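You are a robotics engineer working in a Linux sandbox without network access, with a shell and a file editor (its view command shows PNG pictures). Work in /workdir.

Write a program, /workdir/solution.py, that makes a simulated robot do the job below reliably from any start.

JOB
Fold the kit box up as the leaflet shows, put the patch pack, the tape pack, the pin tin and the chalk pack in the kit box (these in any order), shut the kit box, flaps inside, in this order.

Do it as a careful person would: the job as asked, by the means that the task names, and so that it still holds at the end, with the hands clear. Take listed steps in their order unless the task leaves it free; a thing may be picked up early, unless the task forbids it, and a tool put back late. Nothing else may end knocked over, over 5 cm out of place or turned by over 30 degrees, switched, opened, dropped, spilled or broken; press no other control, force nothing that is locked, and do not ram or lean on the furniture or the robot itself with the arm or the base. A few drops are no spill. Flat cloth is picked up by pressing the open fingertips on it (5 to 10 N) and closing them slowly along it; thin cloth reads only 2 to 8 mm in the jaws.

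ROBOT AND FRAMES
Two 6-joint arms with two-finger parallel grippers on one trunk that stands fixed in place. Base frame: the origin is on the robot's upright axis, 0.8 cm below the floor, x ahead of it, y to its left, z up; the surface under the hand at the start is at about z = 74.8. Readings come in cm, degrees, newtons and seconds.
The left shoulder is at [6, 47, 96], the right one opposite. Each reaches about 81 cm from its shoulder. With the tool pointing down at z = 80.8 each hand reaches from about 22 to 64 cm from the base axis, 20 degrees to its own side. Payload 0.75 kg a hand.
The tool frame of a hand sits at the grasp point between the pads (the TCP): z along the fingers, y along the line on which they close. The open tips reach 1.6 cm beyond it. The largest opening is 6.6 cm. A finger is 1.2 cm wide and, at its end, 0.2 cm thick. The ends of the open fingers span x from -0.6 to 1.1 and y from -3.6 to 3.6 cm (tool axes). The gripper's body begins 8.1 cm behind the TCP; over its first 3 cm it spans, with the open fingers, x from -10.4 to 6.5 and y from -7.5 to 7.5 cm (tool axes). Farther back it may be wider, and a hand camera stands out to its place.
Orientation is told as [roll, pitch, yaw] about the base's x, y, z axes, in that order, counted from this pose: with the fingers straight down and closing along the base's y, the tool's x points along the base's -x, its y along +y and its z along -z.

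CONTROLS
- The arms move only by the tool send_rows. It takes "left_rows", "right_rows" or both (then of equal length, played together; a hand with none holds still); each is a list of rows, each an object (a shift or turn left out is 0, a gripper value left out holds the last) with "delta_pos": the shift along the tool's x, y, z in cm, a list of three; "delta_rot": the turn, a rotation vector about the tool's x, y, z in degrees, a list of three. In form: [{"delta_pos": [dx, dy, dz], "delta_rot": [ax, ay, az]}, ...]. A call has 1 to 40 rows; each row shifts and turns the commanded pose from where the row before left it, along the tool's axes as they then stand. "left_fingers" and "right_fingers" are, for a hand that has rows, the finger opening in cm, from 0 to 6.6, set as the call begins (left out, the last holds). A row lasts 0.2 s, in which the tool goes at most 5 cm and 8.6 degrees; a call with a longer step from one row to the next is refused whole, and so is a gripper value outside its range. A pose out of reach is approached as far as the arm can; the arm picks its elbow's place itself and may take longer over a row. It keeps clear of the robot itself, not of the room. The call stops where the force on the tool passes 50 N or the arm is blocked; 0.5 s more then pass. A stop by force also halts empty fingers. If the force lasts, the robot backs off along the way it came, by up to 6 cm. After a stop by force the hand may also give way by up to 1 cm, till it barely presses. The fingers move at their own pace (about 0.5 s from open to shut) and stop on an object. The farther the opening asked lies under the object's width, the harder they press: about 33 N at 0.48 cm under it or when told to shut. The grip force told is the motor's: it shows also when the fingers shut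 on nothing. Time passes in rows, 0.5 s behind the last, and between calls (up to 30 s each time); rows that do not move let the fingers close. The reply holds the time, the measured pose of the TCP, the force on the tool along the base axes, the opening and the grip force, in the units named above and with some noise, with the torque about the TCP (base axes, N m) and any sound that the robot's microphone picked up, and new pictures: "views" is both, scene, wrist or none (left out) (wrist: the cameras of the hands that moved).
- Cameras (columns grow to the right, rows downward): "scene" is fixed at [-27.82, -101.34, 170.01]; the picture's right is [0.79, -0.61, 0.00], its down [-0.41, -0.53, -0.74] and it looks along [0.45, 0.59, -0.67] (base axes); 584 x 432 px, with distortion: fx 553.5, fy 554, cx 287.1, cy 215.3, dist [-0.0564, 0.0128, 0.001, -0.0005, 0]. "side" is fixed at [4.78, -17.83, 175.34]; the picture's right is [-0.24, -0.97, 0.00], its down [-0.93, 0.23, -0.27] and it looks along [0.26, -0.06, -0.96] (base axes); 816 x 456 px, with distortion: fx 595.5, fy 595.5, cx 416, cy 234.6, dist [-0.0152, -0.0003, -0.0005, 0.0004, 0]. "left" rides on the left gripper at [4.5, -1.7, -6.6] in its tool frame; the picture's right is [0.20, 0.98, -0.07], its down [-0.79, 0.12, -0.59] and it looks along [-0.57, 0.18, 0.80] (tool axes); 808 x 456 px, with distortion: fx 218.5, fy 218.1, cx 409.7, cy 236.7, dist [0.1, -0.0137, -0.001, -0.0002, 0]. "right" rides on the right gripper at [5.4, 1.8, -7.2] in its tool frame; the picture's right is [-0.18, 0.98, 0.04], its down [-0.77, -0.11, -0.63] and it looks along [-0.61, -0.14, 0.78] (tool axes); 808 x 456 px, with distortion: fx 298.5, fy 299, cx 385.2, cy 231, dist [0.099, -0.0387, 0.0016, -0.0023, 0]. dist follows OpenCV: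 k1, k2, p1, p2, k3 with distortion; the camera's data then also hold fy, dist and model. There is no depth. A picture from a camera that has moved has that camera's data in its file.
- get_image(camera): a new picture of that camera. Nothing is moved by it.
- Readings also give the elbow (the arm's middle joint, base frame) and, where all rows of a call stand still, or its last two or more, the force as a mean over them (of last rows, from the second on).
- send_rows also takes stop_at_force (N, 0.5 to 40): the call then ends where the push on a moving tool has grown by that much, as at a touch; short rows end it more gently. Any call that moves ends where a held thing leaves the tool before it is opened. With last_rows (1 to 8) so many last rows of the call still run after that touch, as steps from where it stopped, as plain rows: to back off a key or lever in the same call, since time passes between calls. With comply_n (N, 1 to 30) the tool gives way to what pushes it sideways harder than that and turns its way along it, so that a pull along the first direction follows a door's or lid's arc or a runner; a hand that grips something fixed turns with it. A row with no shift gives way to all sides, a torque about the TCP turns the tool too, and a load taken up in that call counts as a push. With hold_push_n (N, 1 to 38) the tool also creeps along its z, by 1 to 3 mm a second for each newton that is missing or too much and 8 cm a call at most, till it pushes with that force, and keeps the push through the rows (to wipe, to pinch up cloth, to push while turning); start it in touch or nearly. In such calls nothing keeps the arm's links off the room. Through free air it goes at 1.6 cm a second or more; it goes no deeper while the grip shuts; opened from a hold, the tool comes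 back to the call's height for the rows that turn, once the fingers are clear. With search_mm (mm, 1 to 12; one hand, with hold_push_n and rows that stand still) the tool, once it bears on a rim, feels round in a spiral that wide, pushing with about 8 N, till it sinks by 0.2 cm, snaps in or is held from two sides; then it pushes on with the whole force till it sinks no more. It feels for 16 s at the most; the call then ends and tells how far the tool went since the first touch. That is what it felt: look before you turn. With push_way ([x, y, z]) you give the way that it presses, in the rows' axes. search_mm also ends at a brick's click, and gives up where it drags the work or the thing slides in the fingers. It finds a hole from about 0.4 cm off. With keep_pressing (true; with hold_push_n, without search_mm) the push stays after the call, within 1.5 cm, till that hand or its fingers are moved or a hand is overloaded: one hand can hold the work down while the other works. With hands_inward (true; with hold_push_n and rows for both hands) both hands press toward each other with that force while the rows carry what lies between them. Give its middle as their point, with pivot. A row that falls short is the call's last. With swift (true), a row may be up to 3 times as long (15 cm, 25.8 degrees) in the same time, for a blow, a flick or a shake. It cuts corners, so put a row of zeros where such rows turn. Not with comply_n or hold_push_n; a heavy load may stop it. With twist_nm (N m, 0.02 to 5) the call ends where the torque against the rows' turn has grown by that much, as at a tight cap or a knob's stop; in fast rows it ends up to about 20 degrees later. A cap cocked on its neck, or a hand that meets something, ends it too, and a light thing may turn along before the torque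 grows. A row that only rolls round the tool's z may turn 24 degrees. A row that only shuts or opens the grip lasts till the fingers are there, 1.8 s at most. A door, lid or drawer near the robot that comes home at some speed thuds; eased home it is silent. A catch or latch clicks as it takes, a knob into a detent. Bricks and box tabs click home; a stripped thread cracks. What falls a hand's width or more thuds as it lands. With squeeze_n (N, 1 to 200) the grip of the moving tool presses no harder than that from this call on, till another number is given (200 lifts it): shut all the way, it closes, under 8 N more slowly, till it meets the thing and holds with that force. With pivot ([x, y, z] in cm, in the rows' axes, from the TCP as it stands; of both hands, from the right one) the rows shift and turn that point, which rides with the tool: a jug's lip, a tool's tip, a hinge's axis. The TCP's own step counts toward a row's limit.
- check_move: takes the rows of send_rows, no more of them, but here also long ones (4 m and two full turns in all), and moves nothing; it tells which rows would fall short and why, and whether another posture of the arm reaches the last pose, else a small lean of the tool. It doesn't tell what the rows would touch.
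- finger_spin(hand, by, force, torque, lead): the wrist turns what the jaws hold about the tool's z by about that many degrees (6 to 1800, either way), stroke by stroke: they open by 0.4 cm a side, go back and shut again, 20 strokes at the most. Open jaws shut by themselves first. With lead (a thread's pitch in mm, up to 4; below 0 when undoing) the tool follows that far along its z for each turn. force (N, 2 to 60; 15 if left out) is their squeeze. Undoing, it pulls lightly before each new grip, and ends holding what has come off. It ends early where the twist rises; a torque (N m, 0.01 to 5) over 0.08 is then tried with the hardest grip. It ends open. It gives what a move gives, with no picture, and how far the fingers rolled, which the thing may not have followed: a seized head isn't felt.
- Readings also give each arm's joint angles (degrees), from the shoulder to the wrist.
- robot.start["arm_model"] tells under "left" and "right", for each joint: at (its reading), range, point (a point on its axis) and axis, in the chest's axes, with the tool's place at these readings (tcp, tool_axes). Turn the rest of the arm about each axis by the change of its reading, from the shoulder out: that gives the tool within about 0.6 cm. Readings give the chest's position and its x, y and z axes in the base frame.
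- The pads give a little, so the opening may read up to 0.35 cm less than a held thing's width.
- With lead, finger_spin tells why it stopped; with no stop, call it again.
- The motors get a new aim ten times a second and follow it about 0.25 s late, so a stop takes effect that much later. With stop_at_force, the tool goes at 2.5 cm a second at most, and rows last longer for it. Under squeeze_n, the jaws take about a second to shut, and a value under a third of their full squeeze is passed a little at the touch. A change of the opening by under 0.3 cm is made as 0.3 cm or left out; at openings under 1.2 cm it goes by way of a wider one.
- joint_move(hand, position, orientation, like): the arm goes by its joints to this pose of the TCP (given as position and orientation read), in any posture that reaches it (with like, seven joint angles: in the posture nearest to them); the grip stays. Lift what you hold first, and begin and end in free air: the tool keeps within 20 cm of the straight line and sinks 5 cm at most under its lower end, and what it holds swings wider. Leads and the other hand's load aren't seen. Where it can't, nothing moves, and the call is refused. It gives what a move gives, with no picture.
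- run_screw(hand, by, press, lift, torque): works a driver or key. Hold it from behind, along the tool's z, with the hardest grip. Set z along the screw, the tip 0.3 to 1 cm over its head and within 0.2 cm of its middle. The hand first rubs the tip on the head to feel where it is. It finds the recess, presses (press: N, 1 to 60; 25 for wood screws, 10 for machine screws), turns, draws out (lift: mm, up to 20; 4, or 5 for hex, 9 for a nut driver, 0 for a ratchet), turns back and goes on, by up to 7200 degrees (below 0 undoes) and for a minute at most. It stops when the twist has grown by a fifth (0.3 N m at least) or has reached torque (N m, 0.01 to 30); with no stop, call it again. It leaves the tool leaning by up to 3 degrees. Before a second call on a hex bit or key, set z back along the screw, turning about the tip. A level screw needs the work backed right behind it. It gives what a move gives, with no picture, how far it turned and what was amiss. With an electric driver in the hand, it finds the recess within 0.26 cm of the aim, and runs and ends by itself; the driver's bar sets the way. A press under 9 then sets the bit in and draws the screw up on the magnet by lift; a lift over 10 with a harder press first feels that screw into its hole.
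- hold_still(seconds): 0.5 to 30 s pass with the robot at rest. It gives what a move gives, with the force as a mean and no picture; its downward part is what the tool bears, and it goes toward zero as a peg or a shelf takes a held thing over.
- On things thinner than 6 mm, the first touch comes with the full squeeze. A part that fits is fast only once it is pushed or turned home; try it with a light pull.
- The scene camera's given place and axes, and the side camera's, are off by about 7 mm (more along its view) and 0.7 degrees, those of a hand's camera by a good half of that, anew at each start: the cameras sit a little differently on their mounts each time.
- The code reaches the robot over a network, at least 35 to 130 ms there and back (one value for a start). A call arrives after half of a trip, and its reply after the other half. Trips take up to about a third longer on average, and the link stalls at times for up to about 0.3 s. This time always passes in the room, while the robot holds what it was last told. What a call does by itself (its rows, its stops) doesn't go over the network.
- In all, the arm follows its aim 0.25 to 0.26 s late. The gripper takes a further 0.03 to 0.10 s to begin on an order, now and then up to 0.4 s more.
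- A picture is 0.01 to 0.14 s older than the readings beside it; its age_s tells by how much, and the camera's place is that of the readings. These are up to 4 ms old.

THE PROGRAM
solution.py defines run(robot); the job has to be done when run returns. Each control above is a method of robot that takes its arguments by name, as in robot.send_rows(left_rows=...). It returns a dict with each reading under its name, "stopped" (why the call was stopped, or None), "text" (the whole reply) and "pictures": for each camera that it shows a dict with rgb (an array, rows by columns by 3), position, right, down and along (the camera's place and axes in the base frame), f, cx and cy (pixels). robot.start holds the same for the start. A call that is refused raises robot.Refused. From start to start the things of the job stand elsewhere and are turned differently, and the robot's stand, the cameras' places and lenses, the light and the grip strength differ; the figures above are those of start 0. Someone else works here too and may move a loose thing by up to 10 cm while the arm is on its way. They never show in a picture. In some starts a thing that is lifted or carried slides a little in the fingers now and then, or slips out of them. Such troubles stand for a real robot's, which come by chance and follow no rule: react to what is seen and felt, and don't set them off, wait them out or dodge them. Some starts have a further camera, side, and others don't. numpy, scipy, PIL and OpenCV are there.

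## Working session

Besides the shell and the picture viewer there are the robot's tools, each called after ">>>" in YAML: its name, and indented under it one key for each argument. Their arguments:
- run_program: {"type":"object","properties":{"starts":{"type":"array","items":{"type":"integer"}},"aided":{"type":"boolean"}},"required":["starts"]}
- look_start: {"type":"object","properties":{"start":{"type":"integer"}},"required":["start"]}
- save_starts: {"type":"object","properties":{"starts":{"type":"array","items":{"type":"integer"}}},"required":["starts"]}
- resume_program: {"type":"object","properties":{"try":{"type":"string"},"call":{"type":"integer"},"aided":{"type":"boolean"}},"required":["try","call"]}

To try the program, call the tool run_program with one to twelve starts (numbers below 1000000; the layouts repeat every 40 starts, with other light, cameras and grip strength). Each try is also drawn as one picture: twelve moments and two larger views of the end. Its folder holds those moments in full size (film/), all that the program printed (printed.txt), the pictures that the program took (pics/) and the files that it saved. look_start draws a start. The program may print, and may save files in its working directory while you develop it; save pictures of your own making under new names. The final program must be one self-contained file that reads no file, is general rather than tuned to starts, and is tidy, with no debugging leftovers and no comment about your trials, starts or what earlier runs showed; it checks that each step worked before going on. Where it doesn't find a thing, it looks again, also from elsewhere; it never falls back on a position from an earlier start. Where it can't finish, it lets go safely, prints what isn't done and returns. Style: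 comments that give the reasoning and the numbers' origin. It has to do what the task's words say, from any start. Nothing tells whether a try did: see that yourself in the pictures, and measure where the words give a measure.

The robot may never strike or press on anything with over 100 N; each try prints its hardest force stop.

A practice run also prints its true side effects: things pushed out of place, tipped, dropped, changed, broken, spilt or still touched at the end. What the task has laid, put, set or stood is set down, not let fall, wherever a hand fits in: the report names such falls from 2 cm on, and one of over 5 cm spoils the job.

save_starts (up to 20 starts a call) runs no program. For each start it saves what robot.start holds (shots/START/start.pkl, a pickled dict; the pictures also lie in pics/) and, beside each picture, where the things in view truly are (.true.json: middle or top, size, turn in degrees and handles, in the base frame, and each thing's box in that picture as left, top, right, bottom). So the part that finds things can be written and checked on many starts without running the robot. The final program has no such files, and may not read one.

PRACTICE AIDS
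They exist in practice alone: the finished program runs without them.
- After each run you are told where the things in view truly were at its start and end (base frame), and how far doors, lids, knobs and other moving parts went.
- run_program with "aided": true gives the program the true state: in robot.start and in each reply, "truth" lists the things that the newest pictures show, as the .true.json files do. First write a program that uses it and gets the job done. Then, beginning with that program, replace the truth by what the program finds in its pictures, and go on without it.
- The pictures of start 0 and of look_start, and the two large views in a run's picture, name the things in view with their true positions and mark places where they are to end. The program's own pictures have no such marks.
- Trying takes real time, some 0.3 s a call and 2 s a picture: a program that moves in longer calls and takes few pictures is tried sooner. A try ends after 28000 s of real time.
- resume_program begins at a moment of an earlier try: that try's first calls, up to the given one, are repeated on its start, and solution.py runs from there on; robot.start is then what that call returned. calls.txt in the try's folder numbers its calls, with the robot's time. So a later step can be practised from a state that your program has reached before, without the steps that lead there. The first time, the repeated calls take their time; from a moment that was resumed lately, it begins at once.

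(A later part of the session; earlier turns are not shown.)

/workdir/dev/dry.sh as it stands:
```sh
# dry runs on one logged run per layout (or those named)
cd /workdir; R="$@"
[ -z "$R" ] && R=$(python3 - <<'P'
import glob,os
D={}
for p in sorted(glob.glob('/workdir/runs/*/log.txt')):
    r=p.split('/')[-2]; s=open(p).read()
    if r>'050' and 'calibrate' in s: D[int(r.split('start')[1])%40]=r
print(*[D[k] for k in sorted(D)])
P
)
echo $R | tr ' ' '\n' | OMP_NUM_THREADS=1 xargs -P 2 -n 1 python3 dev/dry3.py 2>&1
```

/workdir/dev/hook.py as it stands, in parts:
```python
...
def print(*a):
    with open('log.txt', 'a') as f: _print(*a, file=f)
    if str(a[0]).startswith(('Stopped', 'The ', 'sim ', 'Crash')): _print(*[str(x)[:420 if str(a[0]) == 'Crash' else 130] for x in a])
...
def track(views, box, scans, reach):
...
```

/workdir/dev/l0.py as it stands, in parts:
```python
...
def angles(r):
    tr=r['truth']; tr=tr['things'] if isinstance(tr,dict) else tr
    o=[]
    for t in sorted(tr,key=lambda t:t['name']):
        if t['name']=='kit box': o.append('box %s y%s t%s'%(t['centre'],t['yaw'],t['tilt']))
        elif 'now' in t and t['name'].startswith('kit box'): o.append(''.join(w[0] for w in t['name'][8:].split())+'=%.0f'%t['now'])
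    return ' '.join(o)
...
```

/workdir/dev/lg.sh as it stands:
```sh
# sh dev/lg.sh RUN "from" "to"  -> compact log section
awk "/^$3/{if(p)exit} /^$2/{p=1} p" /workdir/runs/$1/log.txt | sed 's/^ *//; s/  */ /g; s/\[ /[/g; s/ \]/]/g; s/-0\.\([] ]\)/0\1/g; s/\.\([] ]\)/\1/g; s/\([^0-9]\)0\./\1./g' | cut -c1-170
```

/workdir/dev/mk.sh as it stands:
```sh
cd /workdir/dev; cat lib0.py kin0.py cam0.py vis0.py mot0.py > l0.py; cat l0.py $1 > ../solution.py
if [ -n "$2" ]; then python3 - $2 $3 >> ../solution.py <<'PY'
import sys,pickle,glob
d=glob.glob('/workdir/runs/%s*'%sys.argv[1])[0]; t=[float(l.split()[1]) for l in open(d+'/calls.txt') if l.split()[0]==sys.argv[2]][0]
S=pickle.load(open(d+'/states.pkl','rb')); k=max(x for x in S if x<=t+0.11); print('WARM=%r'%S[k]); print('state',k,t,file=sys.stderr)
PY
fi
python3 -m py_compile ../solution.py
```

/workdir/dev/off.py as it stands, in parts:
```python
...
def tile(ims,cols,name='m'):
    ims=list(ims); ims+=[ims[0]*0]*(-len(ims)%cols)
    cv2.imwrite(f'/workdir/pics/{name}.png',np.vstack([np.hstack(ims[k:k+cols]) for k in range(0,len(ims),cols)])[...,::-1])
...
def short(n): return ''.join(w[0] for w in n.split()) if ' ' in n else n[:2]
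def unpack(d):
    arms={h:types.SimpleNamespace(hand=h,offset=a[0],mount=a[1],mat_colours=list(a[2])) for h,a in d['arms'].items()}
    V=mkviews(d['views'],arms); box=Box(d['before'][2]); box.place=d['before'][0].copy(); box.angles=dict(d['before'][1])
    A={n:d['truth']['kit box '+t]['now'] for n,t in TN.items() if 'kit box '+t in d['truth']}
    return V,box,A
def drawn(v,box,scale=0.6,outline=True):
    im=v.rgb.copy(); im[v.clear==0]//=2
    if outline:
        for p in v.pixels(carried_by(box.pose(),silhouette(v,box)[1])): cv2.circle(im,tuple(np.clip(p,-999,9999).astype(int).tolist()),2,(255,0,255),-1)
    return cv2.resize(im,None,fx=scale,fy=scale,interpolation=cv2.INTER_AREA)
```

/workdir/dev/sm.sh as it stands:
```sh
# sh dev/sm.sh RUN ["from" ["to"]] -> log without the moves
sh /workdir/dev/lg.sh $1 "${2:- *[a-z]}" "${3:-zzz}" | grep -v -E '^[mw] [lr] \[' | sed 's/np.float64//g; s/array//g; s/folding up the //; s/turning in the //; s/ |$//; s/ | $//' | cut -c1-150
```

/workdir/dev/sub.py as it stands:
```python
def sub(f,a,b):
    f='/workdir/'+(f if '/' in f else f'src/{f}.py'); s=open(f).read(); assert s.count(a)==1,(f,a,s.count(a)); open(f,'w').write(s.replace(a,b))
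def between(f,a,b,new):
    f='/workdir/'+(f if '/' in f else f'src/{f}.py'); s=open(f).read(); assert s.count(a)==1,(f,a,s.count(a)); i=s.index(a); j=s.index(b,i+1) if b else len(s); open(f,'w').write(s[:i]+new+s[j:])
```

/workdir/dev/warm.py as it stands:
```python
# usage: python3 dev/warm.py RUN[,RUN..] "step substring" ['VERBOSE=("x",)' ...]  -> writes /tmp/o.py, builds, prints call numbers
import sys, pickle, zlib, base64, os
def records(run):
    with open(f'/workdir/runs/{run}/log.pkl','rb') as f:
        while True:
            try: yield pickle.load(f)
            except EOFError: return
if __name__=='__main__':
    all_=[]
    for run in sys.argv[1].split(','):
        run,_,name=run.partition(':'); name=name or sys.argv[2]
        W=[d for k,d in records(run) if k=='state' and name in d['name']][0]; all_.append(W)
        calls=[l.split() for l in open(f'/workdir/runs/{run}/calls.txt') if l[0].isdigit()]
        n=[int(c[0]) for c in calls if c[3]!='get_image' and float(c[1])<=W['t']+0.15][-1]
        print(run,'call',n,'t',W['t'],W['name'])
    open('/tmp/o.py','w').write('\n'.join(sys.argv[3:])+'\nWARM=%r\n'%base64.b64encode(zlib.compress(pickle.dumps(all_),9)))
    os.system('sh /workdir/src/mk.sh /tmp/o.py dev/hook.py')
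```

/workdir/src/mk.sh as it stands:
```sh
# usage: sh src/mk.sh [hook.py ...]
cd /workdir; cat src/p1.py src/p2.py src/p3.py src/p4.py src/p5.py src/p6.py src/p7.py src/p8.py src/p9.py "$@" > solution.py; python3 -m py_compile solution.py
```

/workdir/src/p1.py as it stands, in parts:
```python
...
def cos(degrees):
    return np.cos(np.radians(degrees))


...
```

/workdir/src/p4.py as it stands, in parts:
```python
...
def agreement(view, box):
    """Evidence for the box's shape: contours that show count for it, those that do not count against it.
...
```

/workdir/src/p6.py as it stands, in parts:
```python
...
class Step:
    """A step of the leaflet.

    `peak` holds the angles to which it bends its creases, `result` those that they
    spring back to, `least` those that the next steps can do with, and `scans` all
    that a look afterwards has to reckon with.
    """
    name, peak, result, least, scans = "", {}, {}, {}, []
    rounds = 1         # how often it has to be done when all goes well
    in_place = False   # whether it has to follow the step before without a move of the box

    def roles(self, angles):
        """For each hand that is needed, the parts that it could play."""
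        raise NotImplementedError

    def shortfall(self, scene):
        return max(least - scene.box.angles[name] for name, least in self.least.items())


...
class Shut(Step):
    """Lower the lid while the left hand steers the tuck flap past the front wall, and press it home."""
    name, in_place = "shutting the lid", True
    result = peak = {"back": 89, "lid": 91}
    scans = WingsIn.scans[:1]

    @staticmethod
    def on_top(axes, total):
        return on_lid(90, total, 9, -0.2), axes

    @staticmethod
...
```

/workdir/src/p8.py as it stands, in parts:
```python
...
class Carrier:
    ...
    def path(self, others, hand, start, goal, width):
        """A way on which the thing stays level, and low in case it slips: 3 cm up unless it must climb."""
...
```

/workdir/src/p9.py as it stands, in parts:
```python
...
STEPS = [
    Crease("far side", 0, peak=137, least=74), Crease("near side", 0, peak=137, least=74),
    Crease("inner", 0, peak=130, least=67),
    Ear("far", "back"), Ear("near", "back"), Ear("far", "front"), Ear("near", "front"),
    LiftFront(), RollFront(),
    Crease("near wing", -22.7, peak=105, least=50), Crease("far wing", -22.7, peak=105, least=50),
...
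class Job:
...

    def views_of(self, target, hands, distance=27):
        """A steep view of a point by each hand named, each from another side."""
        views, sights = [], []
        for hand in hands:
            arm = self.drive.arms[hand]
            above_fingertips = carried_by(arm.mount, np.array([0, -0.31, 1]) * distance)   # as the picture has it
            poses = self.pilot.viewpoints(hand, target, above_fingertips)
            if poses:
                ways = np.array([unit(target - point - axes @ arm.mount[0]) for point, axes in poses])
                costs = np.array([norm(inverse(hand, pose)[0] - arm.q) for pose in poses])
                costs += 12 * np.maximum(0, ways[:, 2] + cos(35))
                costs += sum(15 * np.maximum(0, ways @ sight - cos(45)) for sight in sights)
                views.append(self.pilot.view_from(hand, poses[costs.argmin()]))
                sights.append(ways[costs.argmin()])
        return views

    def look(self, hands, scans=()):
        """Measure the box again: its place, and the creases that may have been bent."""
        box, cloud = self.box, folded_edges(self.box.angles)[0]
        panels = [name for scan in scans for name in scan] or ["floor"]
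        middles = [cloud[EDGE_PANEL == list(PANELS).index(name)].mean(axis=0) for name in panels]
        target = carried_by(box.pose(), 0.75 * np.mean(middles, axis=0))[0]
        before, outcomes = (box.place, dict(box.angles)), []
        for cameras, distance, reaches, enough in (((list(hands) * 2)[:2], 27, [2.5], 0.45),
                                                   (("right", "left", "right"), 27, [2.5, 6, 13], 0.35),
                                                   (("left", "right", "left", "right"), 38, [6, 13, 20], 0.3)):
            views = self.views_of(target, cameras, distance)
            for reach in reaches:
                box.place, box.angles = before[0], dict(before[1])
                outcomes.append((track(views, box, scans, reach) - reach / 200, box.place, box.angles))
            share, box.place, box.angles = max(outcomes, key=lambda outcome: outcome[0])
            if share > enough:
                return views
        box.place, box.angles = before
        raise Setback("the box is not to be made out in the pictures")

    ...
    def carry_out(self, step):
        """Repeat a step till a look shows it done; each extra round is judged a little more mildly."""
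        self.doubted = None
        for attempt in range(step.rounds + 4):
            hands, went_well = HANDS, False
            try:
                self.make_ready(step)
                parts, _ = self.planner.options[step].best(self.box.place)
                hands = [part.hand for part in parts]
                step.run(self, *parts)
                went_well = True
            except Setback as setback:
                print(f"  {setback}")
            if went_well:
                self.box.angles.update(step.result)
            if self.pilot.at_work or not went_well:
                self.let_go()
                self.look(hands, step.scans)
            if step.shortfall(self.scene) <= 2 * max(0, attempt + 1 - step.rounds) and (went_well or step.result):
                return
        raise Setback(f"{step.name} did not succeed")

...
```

View /workdir/runs/059_start130/film.png

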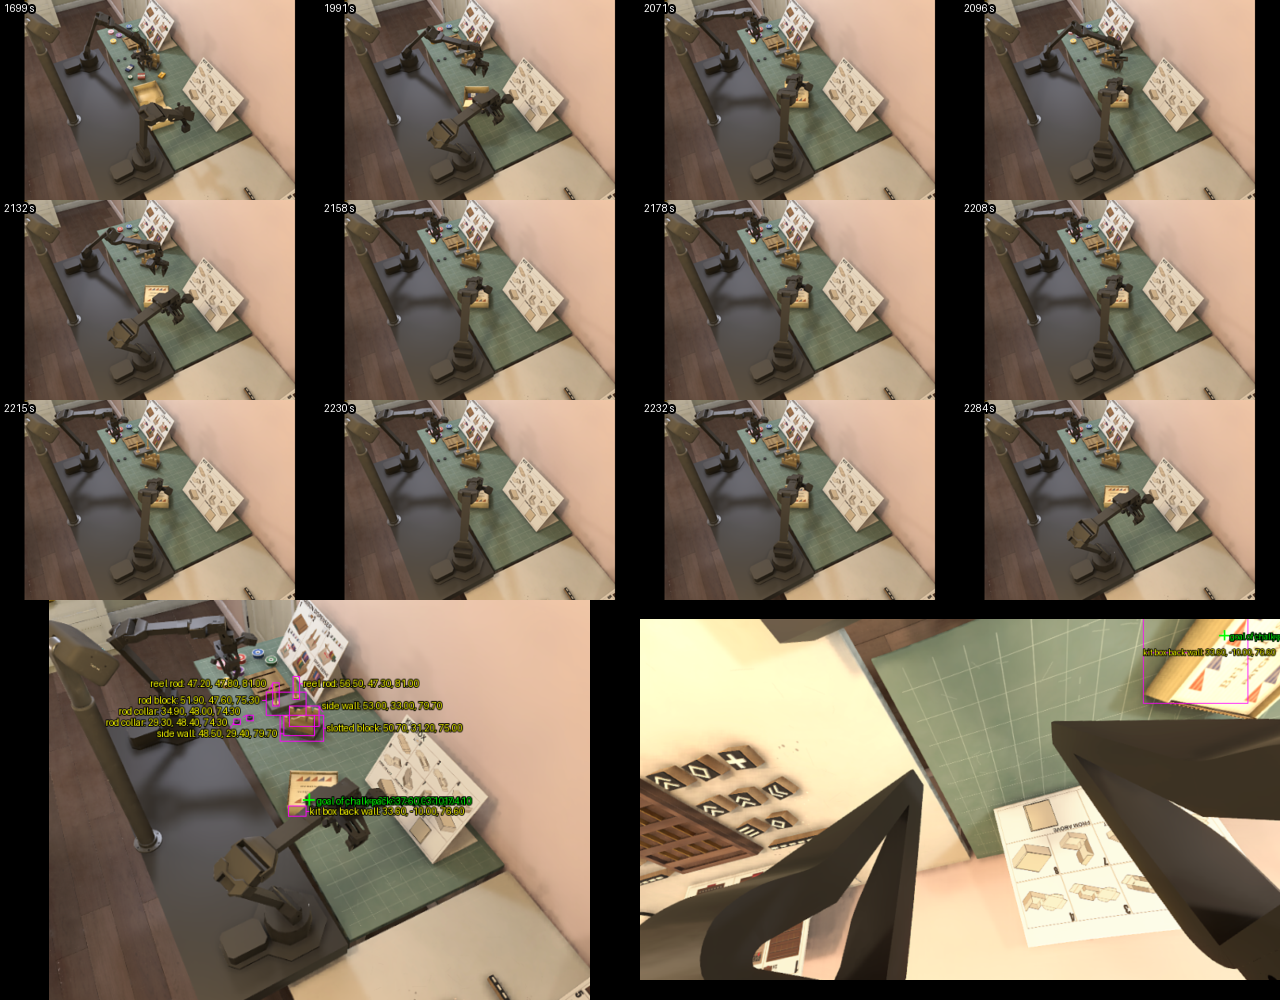

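```bash
cd /workdir && cat dev/t5.py; sed -n '1,/^SIZES/p' src/p4.py | sed -n '/^def agreement/,/^def fit_edges/p;/^def seems_moved/,$p'; OMP_NUM_THREADS=1 python3 dev/t5.py 59_130@2131 track
```

```text
# python3 dev/t5.py RUN@t ... [raw]  draws looks with truth angles
exec(open('/workdir/dev/off.py').read())
ims=[]; raw='raw' in sys.argv
for a in sys.argv[1:]:
    if '@' not in a: continue
    run,t=a.split('@'); run=glob.glob('/workdir/runs/*'+run.replace('_','_start'))[-1].split('/')[-1]
    for k,d in records(run):
        if k=='look' and abs(d['t']-int(t))<2:
            V,box,A=unpack(d); box.angles.update(A); st={s.name:s for s in STEPS}[d['step']]; (box.angles.update(st.result),print(round(track(V,box,st.scans,2.5),2),box.place,{short(n):round(box.angles[n]) for s in st.scans for n in s})) if 'track' in sys.argv else search_place(V,box,2.5,10); ims+=[drawn(v,box,0.6,not raw) for v in V[:2]]; break
tile(ims,2 if len(ims)<5 else 4)
def agreement(view, box):
    """Evidence for the box's shape: contours that show count for it, those that do not count against it.

    In front of other card, a contour shows only as a change of brightness.
    """
    _, points, outward, eye = contours(view, box)
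    behind = (first_card_hit(box.angles, eye, points + 0.4 * outward) - 1) * norm(points - eye)
    across = points[:, None] + outward[:, None] * np.linspace(-0.3, 0.3, 5)[:, None]
    pixels = view.pixels(carried_by(box.pose(), across))
    warmth, shade = sample(view.marks["warmth"], pixels), sample(view.marks["shade"], pixels)
    change = np.minimum(np.ptp(shade, axis=1), 0.4)
    evidence = np.where(np.isinf(behind), np.clip(warmth[:, 0] - warmth[:, -1], change / 2, 0.4), change)
    on_mat = sample(np.uint8(view.marks["mat"]), pixels)[:, 0]
    telling = (behind > 0.7) & sample(view.clear, pixels).all(axis=1)
    # Rims that line up, as those of a panel seen edge-on do, share the one contour that shows.
    sights = np.hstack([unit(points - eye) * norm(eye), 0.4 * outward])[telling]
    crowding = np.maximum(0, 1 - cdist(sights, sights) / 0.7).sum(axis=1)
    return np.sum((evidence - 0.18 - 0.2 * on_mat)[telling] / crowding)


def match_edges(view, box, reach):
    """Across the expected outline, find the steepest fall of warmth within `reach` degrees."""
    numbers, points, outward = silhouette(view, box)
    expected = view.pixels(carried_by(box.pose(), points))
    rim = np.cross(outward, points - box.to_box(view.pose()[0]))
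    across = unit(view.pixels(carried_by(box.pose(), points + unit(rim) * 0.05)) - expected)[:, ::-1] * (-1, 1)
    pixels = np.radians(reach) * view.focal[0]
    steps = np.arange(-round(pixels) - 1.5, round(pixels) + 1.6, 0.5)
    lines = expected[:, None] + across[:, None] * steps[:, None]
    profile = sample(view.marks["warmth"], lines)
    fall = (profile[:, :-4] - profile[:, 4:]) * sample(view.clear, lines)[:, 2:-2]
    best = (fall * (1 - 0.4 * (steps[2:-2] / pixels) ** 2))[:, 1:-1].argmax(axis=1)
    before, peak, after = (fall[np.arange(len(best)), best + i] for i in range(3))
    found = steps[best + 3] + 0.25 * np.clip((before - after) / np.minimum(before - 2 * peak + after, -1e-6), -2, 2)
    good = (peak > 0.12) & (np.minimum(before, after) > 0) & (np.abs(found) < pixels - 0.3)
    return numbers[good], (expected + across * found[:, None])[good], across[good]


def fit_edges(views, box, apply, spread, reaches):
def seems_moved(view, box):
    """Whether a view shows the box clearly better at some other place than at the known one."""
    here, score = box.place, outline_score([view], box, 0.6)
    outline = view.pixels(carried_by(box.pose(), silhouette(view, box)[1]))
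    if score > 0.22 * sample(view.clear, outline).sum():
        return False
    search_place([view], box, 12, 30)
    better = outline_score([view], box, 0.6) > 2 * score + 12 and norm((box.place - here) * (1, 1, 0.2)) > 1.5
    box.place = here
    return better


def refit(views, box, creases=()):
    """Fit the box's place and some creases that are roughly known; returns the share that fits."""
    place, angles = box.place, dict(box.angles)

    def apply(x):
        box.place = place + x[:3]
        box.angles.update({name: angles[name] + change for name, change in zip(creases, x[3:])})

    return fit_edges(views, box, apply, np.array([0.7, 0.7, 2] + [3] * len(creases)), (3, 2, 1.3, 0.8, 0.6))


def track(views, box, scans, reach):
    """Find the box's place, then the best of each scan's combinations of angles, and refit them all."""
    creases = [name for scan in scans for name in scan]
    creases += [name for name in PANELS if hangs_on(name, ["back"]) and box.angles[name] > 15 and name not in creases]
    search_place(views, box, reach, 3 + 3 * reach, [name for scan in scans for name in scan if np.ptp(scan[name]) > 45])
    for scan in scans:
        scores = {}
        for angles in product(*scan.values()):
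            box.angles.update(zip(scan, angles))
            scores[angles] = sum(agreement(view, box) for view in views)
        box.angles.update(zip(scan, max(scores, key=scores.get)))
    return refit(views, box, creases)


# ---------------------------------------------------------------- finding the things, mapping the table

# Usual length and width; each varies by some percent. All four are about 2 cm high.
SIZES = {"patch pack": (5.5, 5.5), "tape pack": (7.8, 3.9), "chalk pack": (5.2, 3.8), "pin tin": (4.7, 4.7)}
0.57 [ 38.02  -2.89 -30.71] {'ba': 90, 'li': 87}
```

View /workdir/pics/m.png

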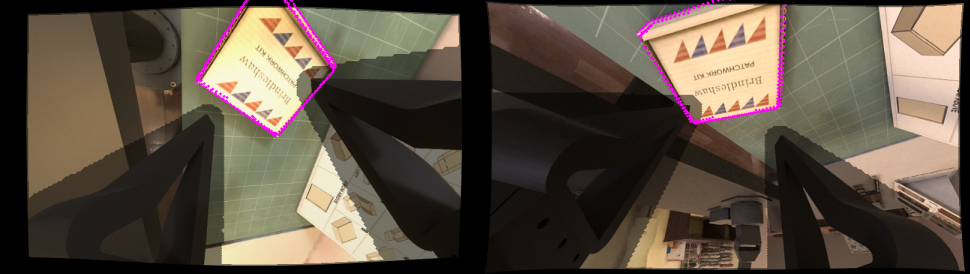

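```bash
cd /workdir && python3 - <<'E'
import sys; sys.path.insert(0,'dev')
from sub import *
sub('p9','''    def views_of(self, target, hands, distance=27):
        """A steep view of a point by each hand named, each from another side."""''','''    def views_of(self, target, hands, distance=27, slant=0):
        """A view of a point by each hand named, each from another side, and `slant` to 35 degrees more off plumb."""''')
sub('p9','''                costs += 12 * np.maximum(0, ways[:, 2] + cos(35))
''','''                off_plumb = np.degrees(np.arccos(-ways[:, 2]))
                costs += 0.14 * np.abs(off_plumb - np.clip(off_plumb, slant, slant + 35))
''')
sub('p9','def look(self, hands, scans=()):','def look(self, hands, scans=(), slant=0):')
sub('p9','self.views_of(target, cameras, distance)','self.views_of(target, cameras, distance, slant)')
sub('p9','self.look(hands, step.scans)','self.look(hands, step.scans, step.slant)')
sub('p6','''    in_place = False   #''','''    slant = 0          # how far off plumb the look afterwards has to be
    in_place = False   #''')
sub('p6','''    name, in_place = "shutting the lid", True''','''    name, slant, in_place = "shutting the lid", 55, True''')
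E
cat > /tmp/x.py <<'E'
exec(open('/workdir/dev/off.py').read())
d=[d for k,d in records('059_start130') if k=='look' and abs(d['t']-2053)<2][0]
V,box,A=unpack(d); st=STEPS[-2]; print(track(V,box,st.scans,2.5),{short(n):round(v) for n,v in box.angles.items()})
for n in ('far wing','near wing'):
    k=box.angles[n]; o=[]
    for a in range(40,92,8): box.angles[n]=a; o.append([round(agreement(v,box),1) for v in V])
    box.angles[n]=k; print(n,np.array(o).T)
tile([drawn(v,box) for v in V],2)
E
OMP_NUM_THREADS=1 python3 /tmp/x.py
```

```text
0.4842105263157895 {'fl': 0, 'fr': 89, 'ri': 60, 'in': 95, 'ba': 86, 'li': 56, 'tu': 105, 'fs': 89, 'ffe': 90, 'fbe': 87, 'fw': 44, 'ft': 0, 'ns': 87, 'nfe': 90, 'nbe': 93, 'nw': 88, 'nt': 0}
far wing [[-18.6 -18.7 -19.3 -19.6 -19.3 -19.5 -19.5]
 [ 22.6  22.6  22.7  22.7  22.7  22.7  22.7]]
near wing [[-16.5 -18.1 -18.4 -18.  -18.2 -18.5 -18.7]
 [ 15.9  18.   18.3  19.   20.5  23.1  22.6]]
```

View /workdir/pics/m.png

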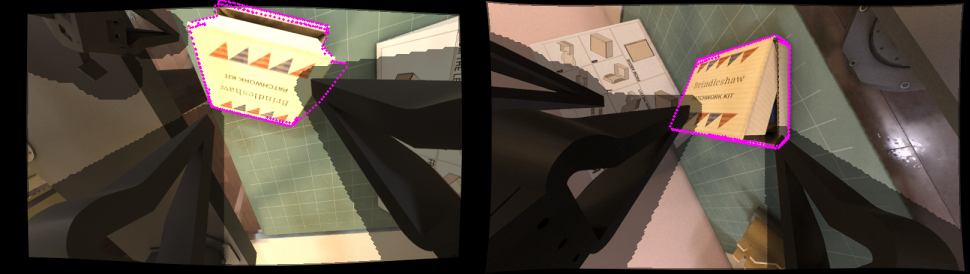

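```bash
cd /workdir && python3 - <<'E'
import sys; sys.path.insert(0,'dev')
from sub import *
sub('p4','''        scores = {}
        for angles in product(*scan.values()):
            box.angles.update(zip(scan, angles))
            scores[angles] = sum(agreement(view, box) for view in views)
''','''        scores, expected = {}, np.array([box.angles[name] for name in scan])
        for angles in product(*scan.values()):   # a hidden panel keeps the angle that is expected
            box.angles.update(zip(scan, angles))
            scores[angles] = sum(agreement(view, box) for view in views) - 0.03 * np.abs(angles - expected).sum()
''')
E
cat dev/t6.py | head -20; (OMP_NUM_THREADS=1 timeout 550 python3 dev/t6.py '053_start12[345]' > /tmp/a.txt 2>&1 & OMP_NUM_THREADS=1 timeout 550 python3 dev/t6.py '053_start12[69],059*' > /tmp/b.txt 2>&1; wait); cat /tmp/a.txt /tmp/b.txt | cut -c1-200 | tail -30
```

```text
# tracker evaluation on logged looks: python3 dev/t6.py 'glob' [step substr]
exec(open('/workdir/dev/off.py').read())
from multiprocessing import Pool
cv2.setNumThreads(1)
BY={s.name:s for s in STEPS}
def one(run):
    out=[]
    for k,d in records(run):
        if k!='look' or len(d['views'])>2: continue
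        if not d['creases'] or d['step'] not in BY or not any(x in d['step'] for x in sys.argv[2:] or ['']): continue
        V,box,A=unpack(d)
        st=BY[d['step']]; C=[n for s in st.scans for n in s]; T=d['truth']['kit box']; tp=np.array([*T['centre'][:2],wrapped(T['yaw']-180)])
        if norm((box.place-tp)[:2])>4: box.place=tp.copy()
        box.angles.update(A); box.angles.update(st.result); p0=box.place.copy(); t0=time.time()
        sh=track(V,box,st.scans,2.5)
        fresh={n:d['truth']['kit box '+TN[n]]['t']>d['t']-6 for n in C if n in A}
        out.append((run[1:3]+'_'+run.split('start')[1],int(d['t']),d['step'],sh,{n:(box.angles[n],A[n],fresh[n]) for n in C if n in A},box.place-p0,time.time()-t0))
    return out
runs=sorted(os.path.basename(p) for g in sys.argv[1].split(',') for p in glob.glob('/workdir/runs/'+g))
R=sum(Pool(2).map(one,runs,1),[]); E={}
fold tuck 4 med 1.5 p80 1.7 bad 0
rais lid 2 med 0.1 p80 0.5 bad 0
brin back 7 med 41.7 p80 72.0 bad 5 53_124@2351:85/1 53_123@2666:89/14 53_123@2549:91/32 53_124@2414:42/0 53_123@2613:39/32
brin lid 7 med 2.1 p80 53.9 bad 4 53_123@2666:90/20 53_123@2549:77/20 53_124@2351:58/17 53_123@2613:11/20
brin tuck 7 med -0.3 p80 7.2 bad 2 53_123@2666:25/12 53_124@2414:4/12
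brin wing 14 med 20.4 p80 26.9 bad 12 53_124@2414:88/59 53_123@2549:84/57 53_123@2549:85/58 53_123@2666:84/57 53_123@2666:84/58 53_123@2463:88/67
shut back 5 med 83.9 p80 90.3 bad 5 53_124@2741:93/0 53_124@2596:90/0 53_124@3166:84/0 53_124@3022:84/0 53_124@2883:53/0
shut lid 5 med 59.6 p80 72.8 bad 5 53_124@2596:90/17 53_124@2741:90/17 53_124@3166:77/17 53_124@3022:63/17 53_124@2883:27/17
share [0.21 0.27 0.58 0.72] time [ 1.48 10.85] 53_123@2549:0.32 53_124@2351:0.27 53_124@2414:0.35 53_124@2596:0.28 53_124@2741:0.28 53_124@2883:0.23 53_124@3022:0.22 53_124@3166:0.21
fold side 10 med 1.7 p80 2.5 bad 0
fold inner 4 med 0.9 p80 2.3 bad 0
turn side 14 med 2.2 p80 2.9 bad 0
turn ear 14 med -0.4 p80 2.6 bad 1 53_126@1054:87/-1
lift front 1 med -1.1 p80 1.1 bad 0
lift inner 1 med 0.1 p80 0.1 bad 0
lock front 2 med 1.9 p80 6.4 bad 1 53_126@1592:58/51
lock rim 2 med 19.9 p80 31.2 bad 1 53_126@1592:39/0
lock inner 2 med 1.1 p80 7.7 bad 2 53_126@1780:99/91 53_126@1592:65/71
lock side 4 med 1.2 p80 2.6 bad 0
fold wing 4 med 0.5 p80 2.0 bad 0
fold tuck 3 med 1.9 p80 2.0 bad 0
rais back 2 med 0.8 p80 1.2 bad 0
rais lid 2 med -0.7 p80 1.1 bad 0
brin back 1 med -0.2 p80 0.2 bad 0
brin lid 1 med 0.3 p80 0.3 bad 0
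brin tuck 1 med -1.5 p80 1.5 bad 0
brin wing 2 med -5.0 p80 5.8 bad 1 59_130@2053:80/86
shut back 3 med -0.5 p80 0.5 bad 0
shut lid 3 med -5.0 p80 5.6 bad 0
share [0.42 0.49 0.56 0.73] time [ 2.63 10.74] 53_126@1523:0.42 53_126@1592:0.44
```

```bash
cd /workdir && head -12 /tmp/a.txt | cut -c1-160; cat > /tmp/x.py <<'E'
exec(open('/workdir/dev/off.py').read())
d=[d for k,d in records('053_start126') if k=='look' and abs(d['t']-1054)<2][0]
V,box,A=unpack(d); st={s.name:s for s in STEPS}[d['step']]; box.angles.update(st.result); print(st.name,track(V,box,st.scans,2.5),box.angles[st.panel],A[st.panel],A[st.wall],box.angles[st.wall])
o=[]
for a in range(0,112,12): box.angles[st.panel]=a; o.append([round(agreement(v,box),1) for v in V])
print(np.array(o).T)
E
OMP_NUM_THREADS=1 python3 /tmp/x.py; sh dev/sm.sh 053_start126 | grep -B4 -A2 "^\[1054" | cut -c1-150
```

```text
fold side 19 med 0.9 p80 1.8 bad 0
fold inner 3 med 0.8 p80 1.4 bad 0
turn side 9 med 1.2 p80 2.5 bad 0
turn ear 9 med 0.6 p80 2.2 bad 0
lift front 2 med 0.5 p80 0.7 bad 0
lift inner 2 med 0.6 p80 0.9 bad 0
lock front 3 med -0.3 p80 0.9 bad 0
lock rim 3 med 9.9 p80 35.8 bad 3 53_124@1250:85/32 53_123@1470:89/79 53_124@1430:89/80
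lock inner 3 med -0.2 p80 9.9 bad 1 53_124@1250:95/79
lock side 6 med 0.7 p80 1.2 bad 0
fold wing 7 med 0.7 p80 1.6 bad 0
fold tuck 4 med 1.5 p80 1.7 bad 0
turning in the near front ear 0.6876971608832808 87.0 -1.3 84.1 86.53910132435361
[[ 7.7  7.7  7.7  7.7  7.7  7.3  7.1  8.2  6.1  6. ]
 [19.7 18.2 18.5 18.8 18.7 18.3 17.9 17.3 17.5 17.9]]
find ('patch pack',) {'within': 12} True ('pa', ([52.4, -5]), 63, 5.6, 5.3, 'd', ([0 , -.1]))
setting the tape pack aside
find ('tape pack',) {'within': 12} True ('ta', ([61.8, -9.5]), 36, 7.7, 3.9, 'd', ([-.2, .1]))
the tape pack is not properly between the fingers
[1054] look .68 [32.6 -16.7 31.4] d[-.2 0 -.1] ns=86(84) nfe=0(-1)
setting the tape pack aside
find ('tape pack',) {'within': 12} False ('ta', ([61.8, -9.5]), 36, 7.7, 3.9, 'd', ([., 0]))
```

```bash
cd /workdir && sh dev/lg.sh 053_start126 "turning in the near front ear" "lifting" | grep -A8 "setting the tape" | cut -c1-130 | head -40
```

```text
setting the tape pack aside
find ('tape pack',) {'within': 12} True ('ta', array([61.8, -9.5]), 36, 7.7, 3.9, 'd', array([-.2, .1]))
m r [28.6 -9.2 2.9] e[-.2 -.2 -.2] F[-7 -1 1] w6.08/0 
m r [28.9 -9 .5] e[.1 .1 0] F[-7 -1 3] w6.08/0 
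m r [29.1 -8.9 .6] e[.3 .2 .1] F[-7 0 2] w.00/25 
the tape pack is not properly between the fingers
m r [29.1 -8.7 9] e[.2 .3 0] F[2 1 -3] w.00/26 
[1054] look .68 [32.6 -16.7 31.4] d[-.2 0 -.1] ns=86(84) nfe=0(-1) |
setting the tape pack aside
find ('tape pack',) {'within': 12} False ('ta', array([61.8, -9.5]), 36, 7.7, 3.9, 'd', array([., 0]))
find ('tape pack',) {'within': 15} True ('ta', array([63.5, -1.8]), 37, 7.6, 3.9, 'd', array([1.7, 7.6]))
find ('tape pack',) {'within': 12} False ('ta', array([63.5, -1.8]), 37, 7.6, 3.9, 'd', array([., 0]))
find ('tape pack',) {'within': 15} True ('ta', array([63.7, -1.9]), 34, 7.6, 3.6, 'd', array([.2, 0]))
m r [33.7 -3.6 3.1] e[0 0 -.1] F[-7 -1 2] w5.98/0 
m r [33.6 -3.9 .6] e[0 -.3 0] F[-8 -1 3] w5.98/0 
m r [33.6 -3.7 .6] e[0 -.1 .1] F[-7 -1 2] w3.84/7 
m r [-23.8 -34.8 3.8] e[-.1 0 0] F[2 -2 -3] w3.81/6 
```

```bash
cd /workdir; echo 'VERBOSE=("ing",)' > /tmp/o.py && sh src/mk.sh /tmp/o.py dev/hook.py && sh dev/dry.sh 053_start130
```

```text
130 t1322 cpu19 <fasi>ta:L4>32,31 <nesi>M(40,-20,0) <baea>pi:L3>30,23 M(40,-2,7) <frea>ch:L1>54,17 <fawi>M(36,-6,-15) <tapa>L2 <piti>M(34,2,-30) L2 <papa>L1 <chpa>L1 <thli>
```

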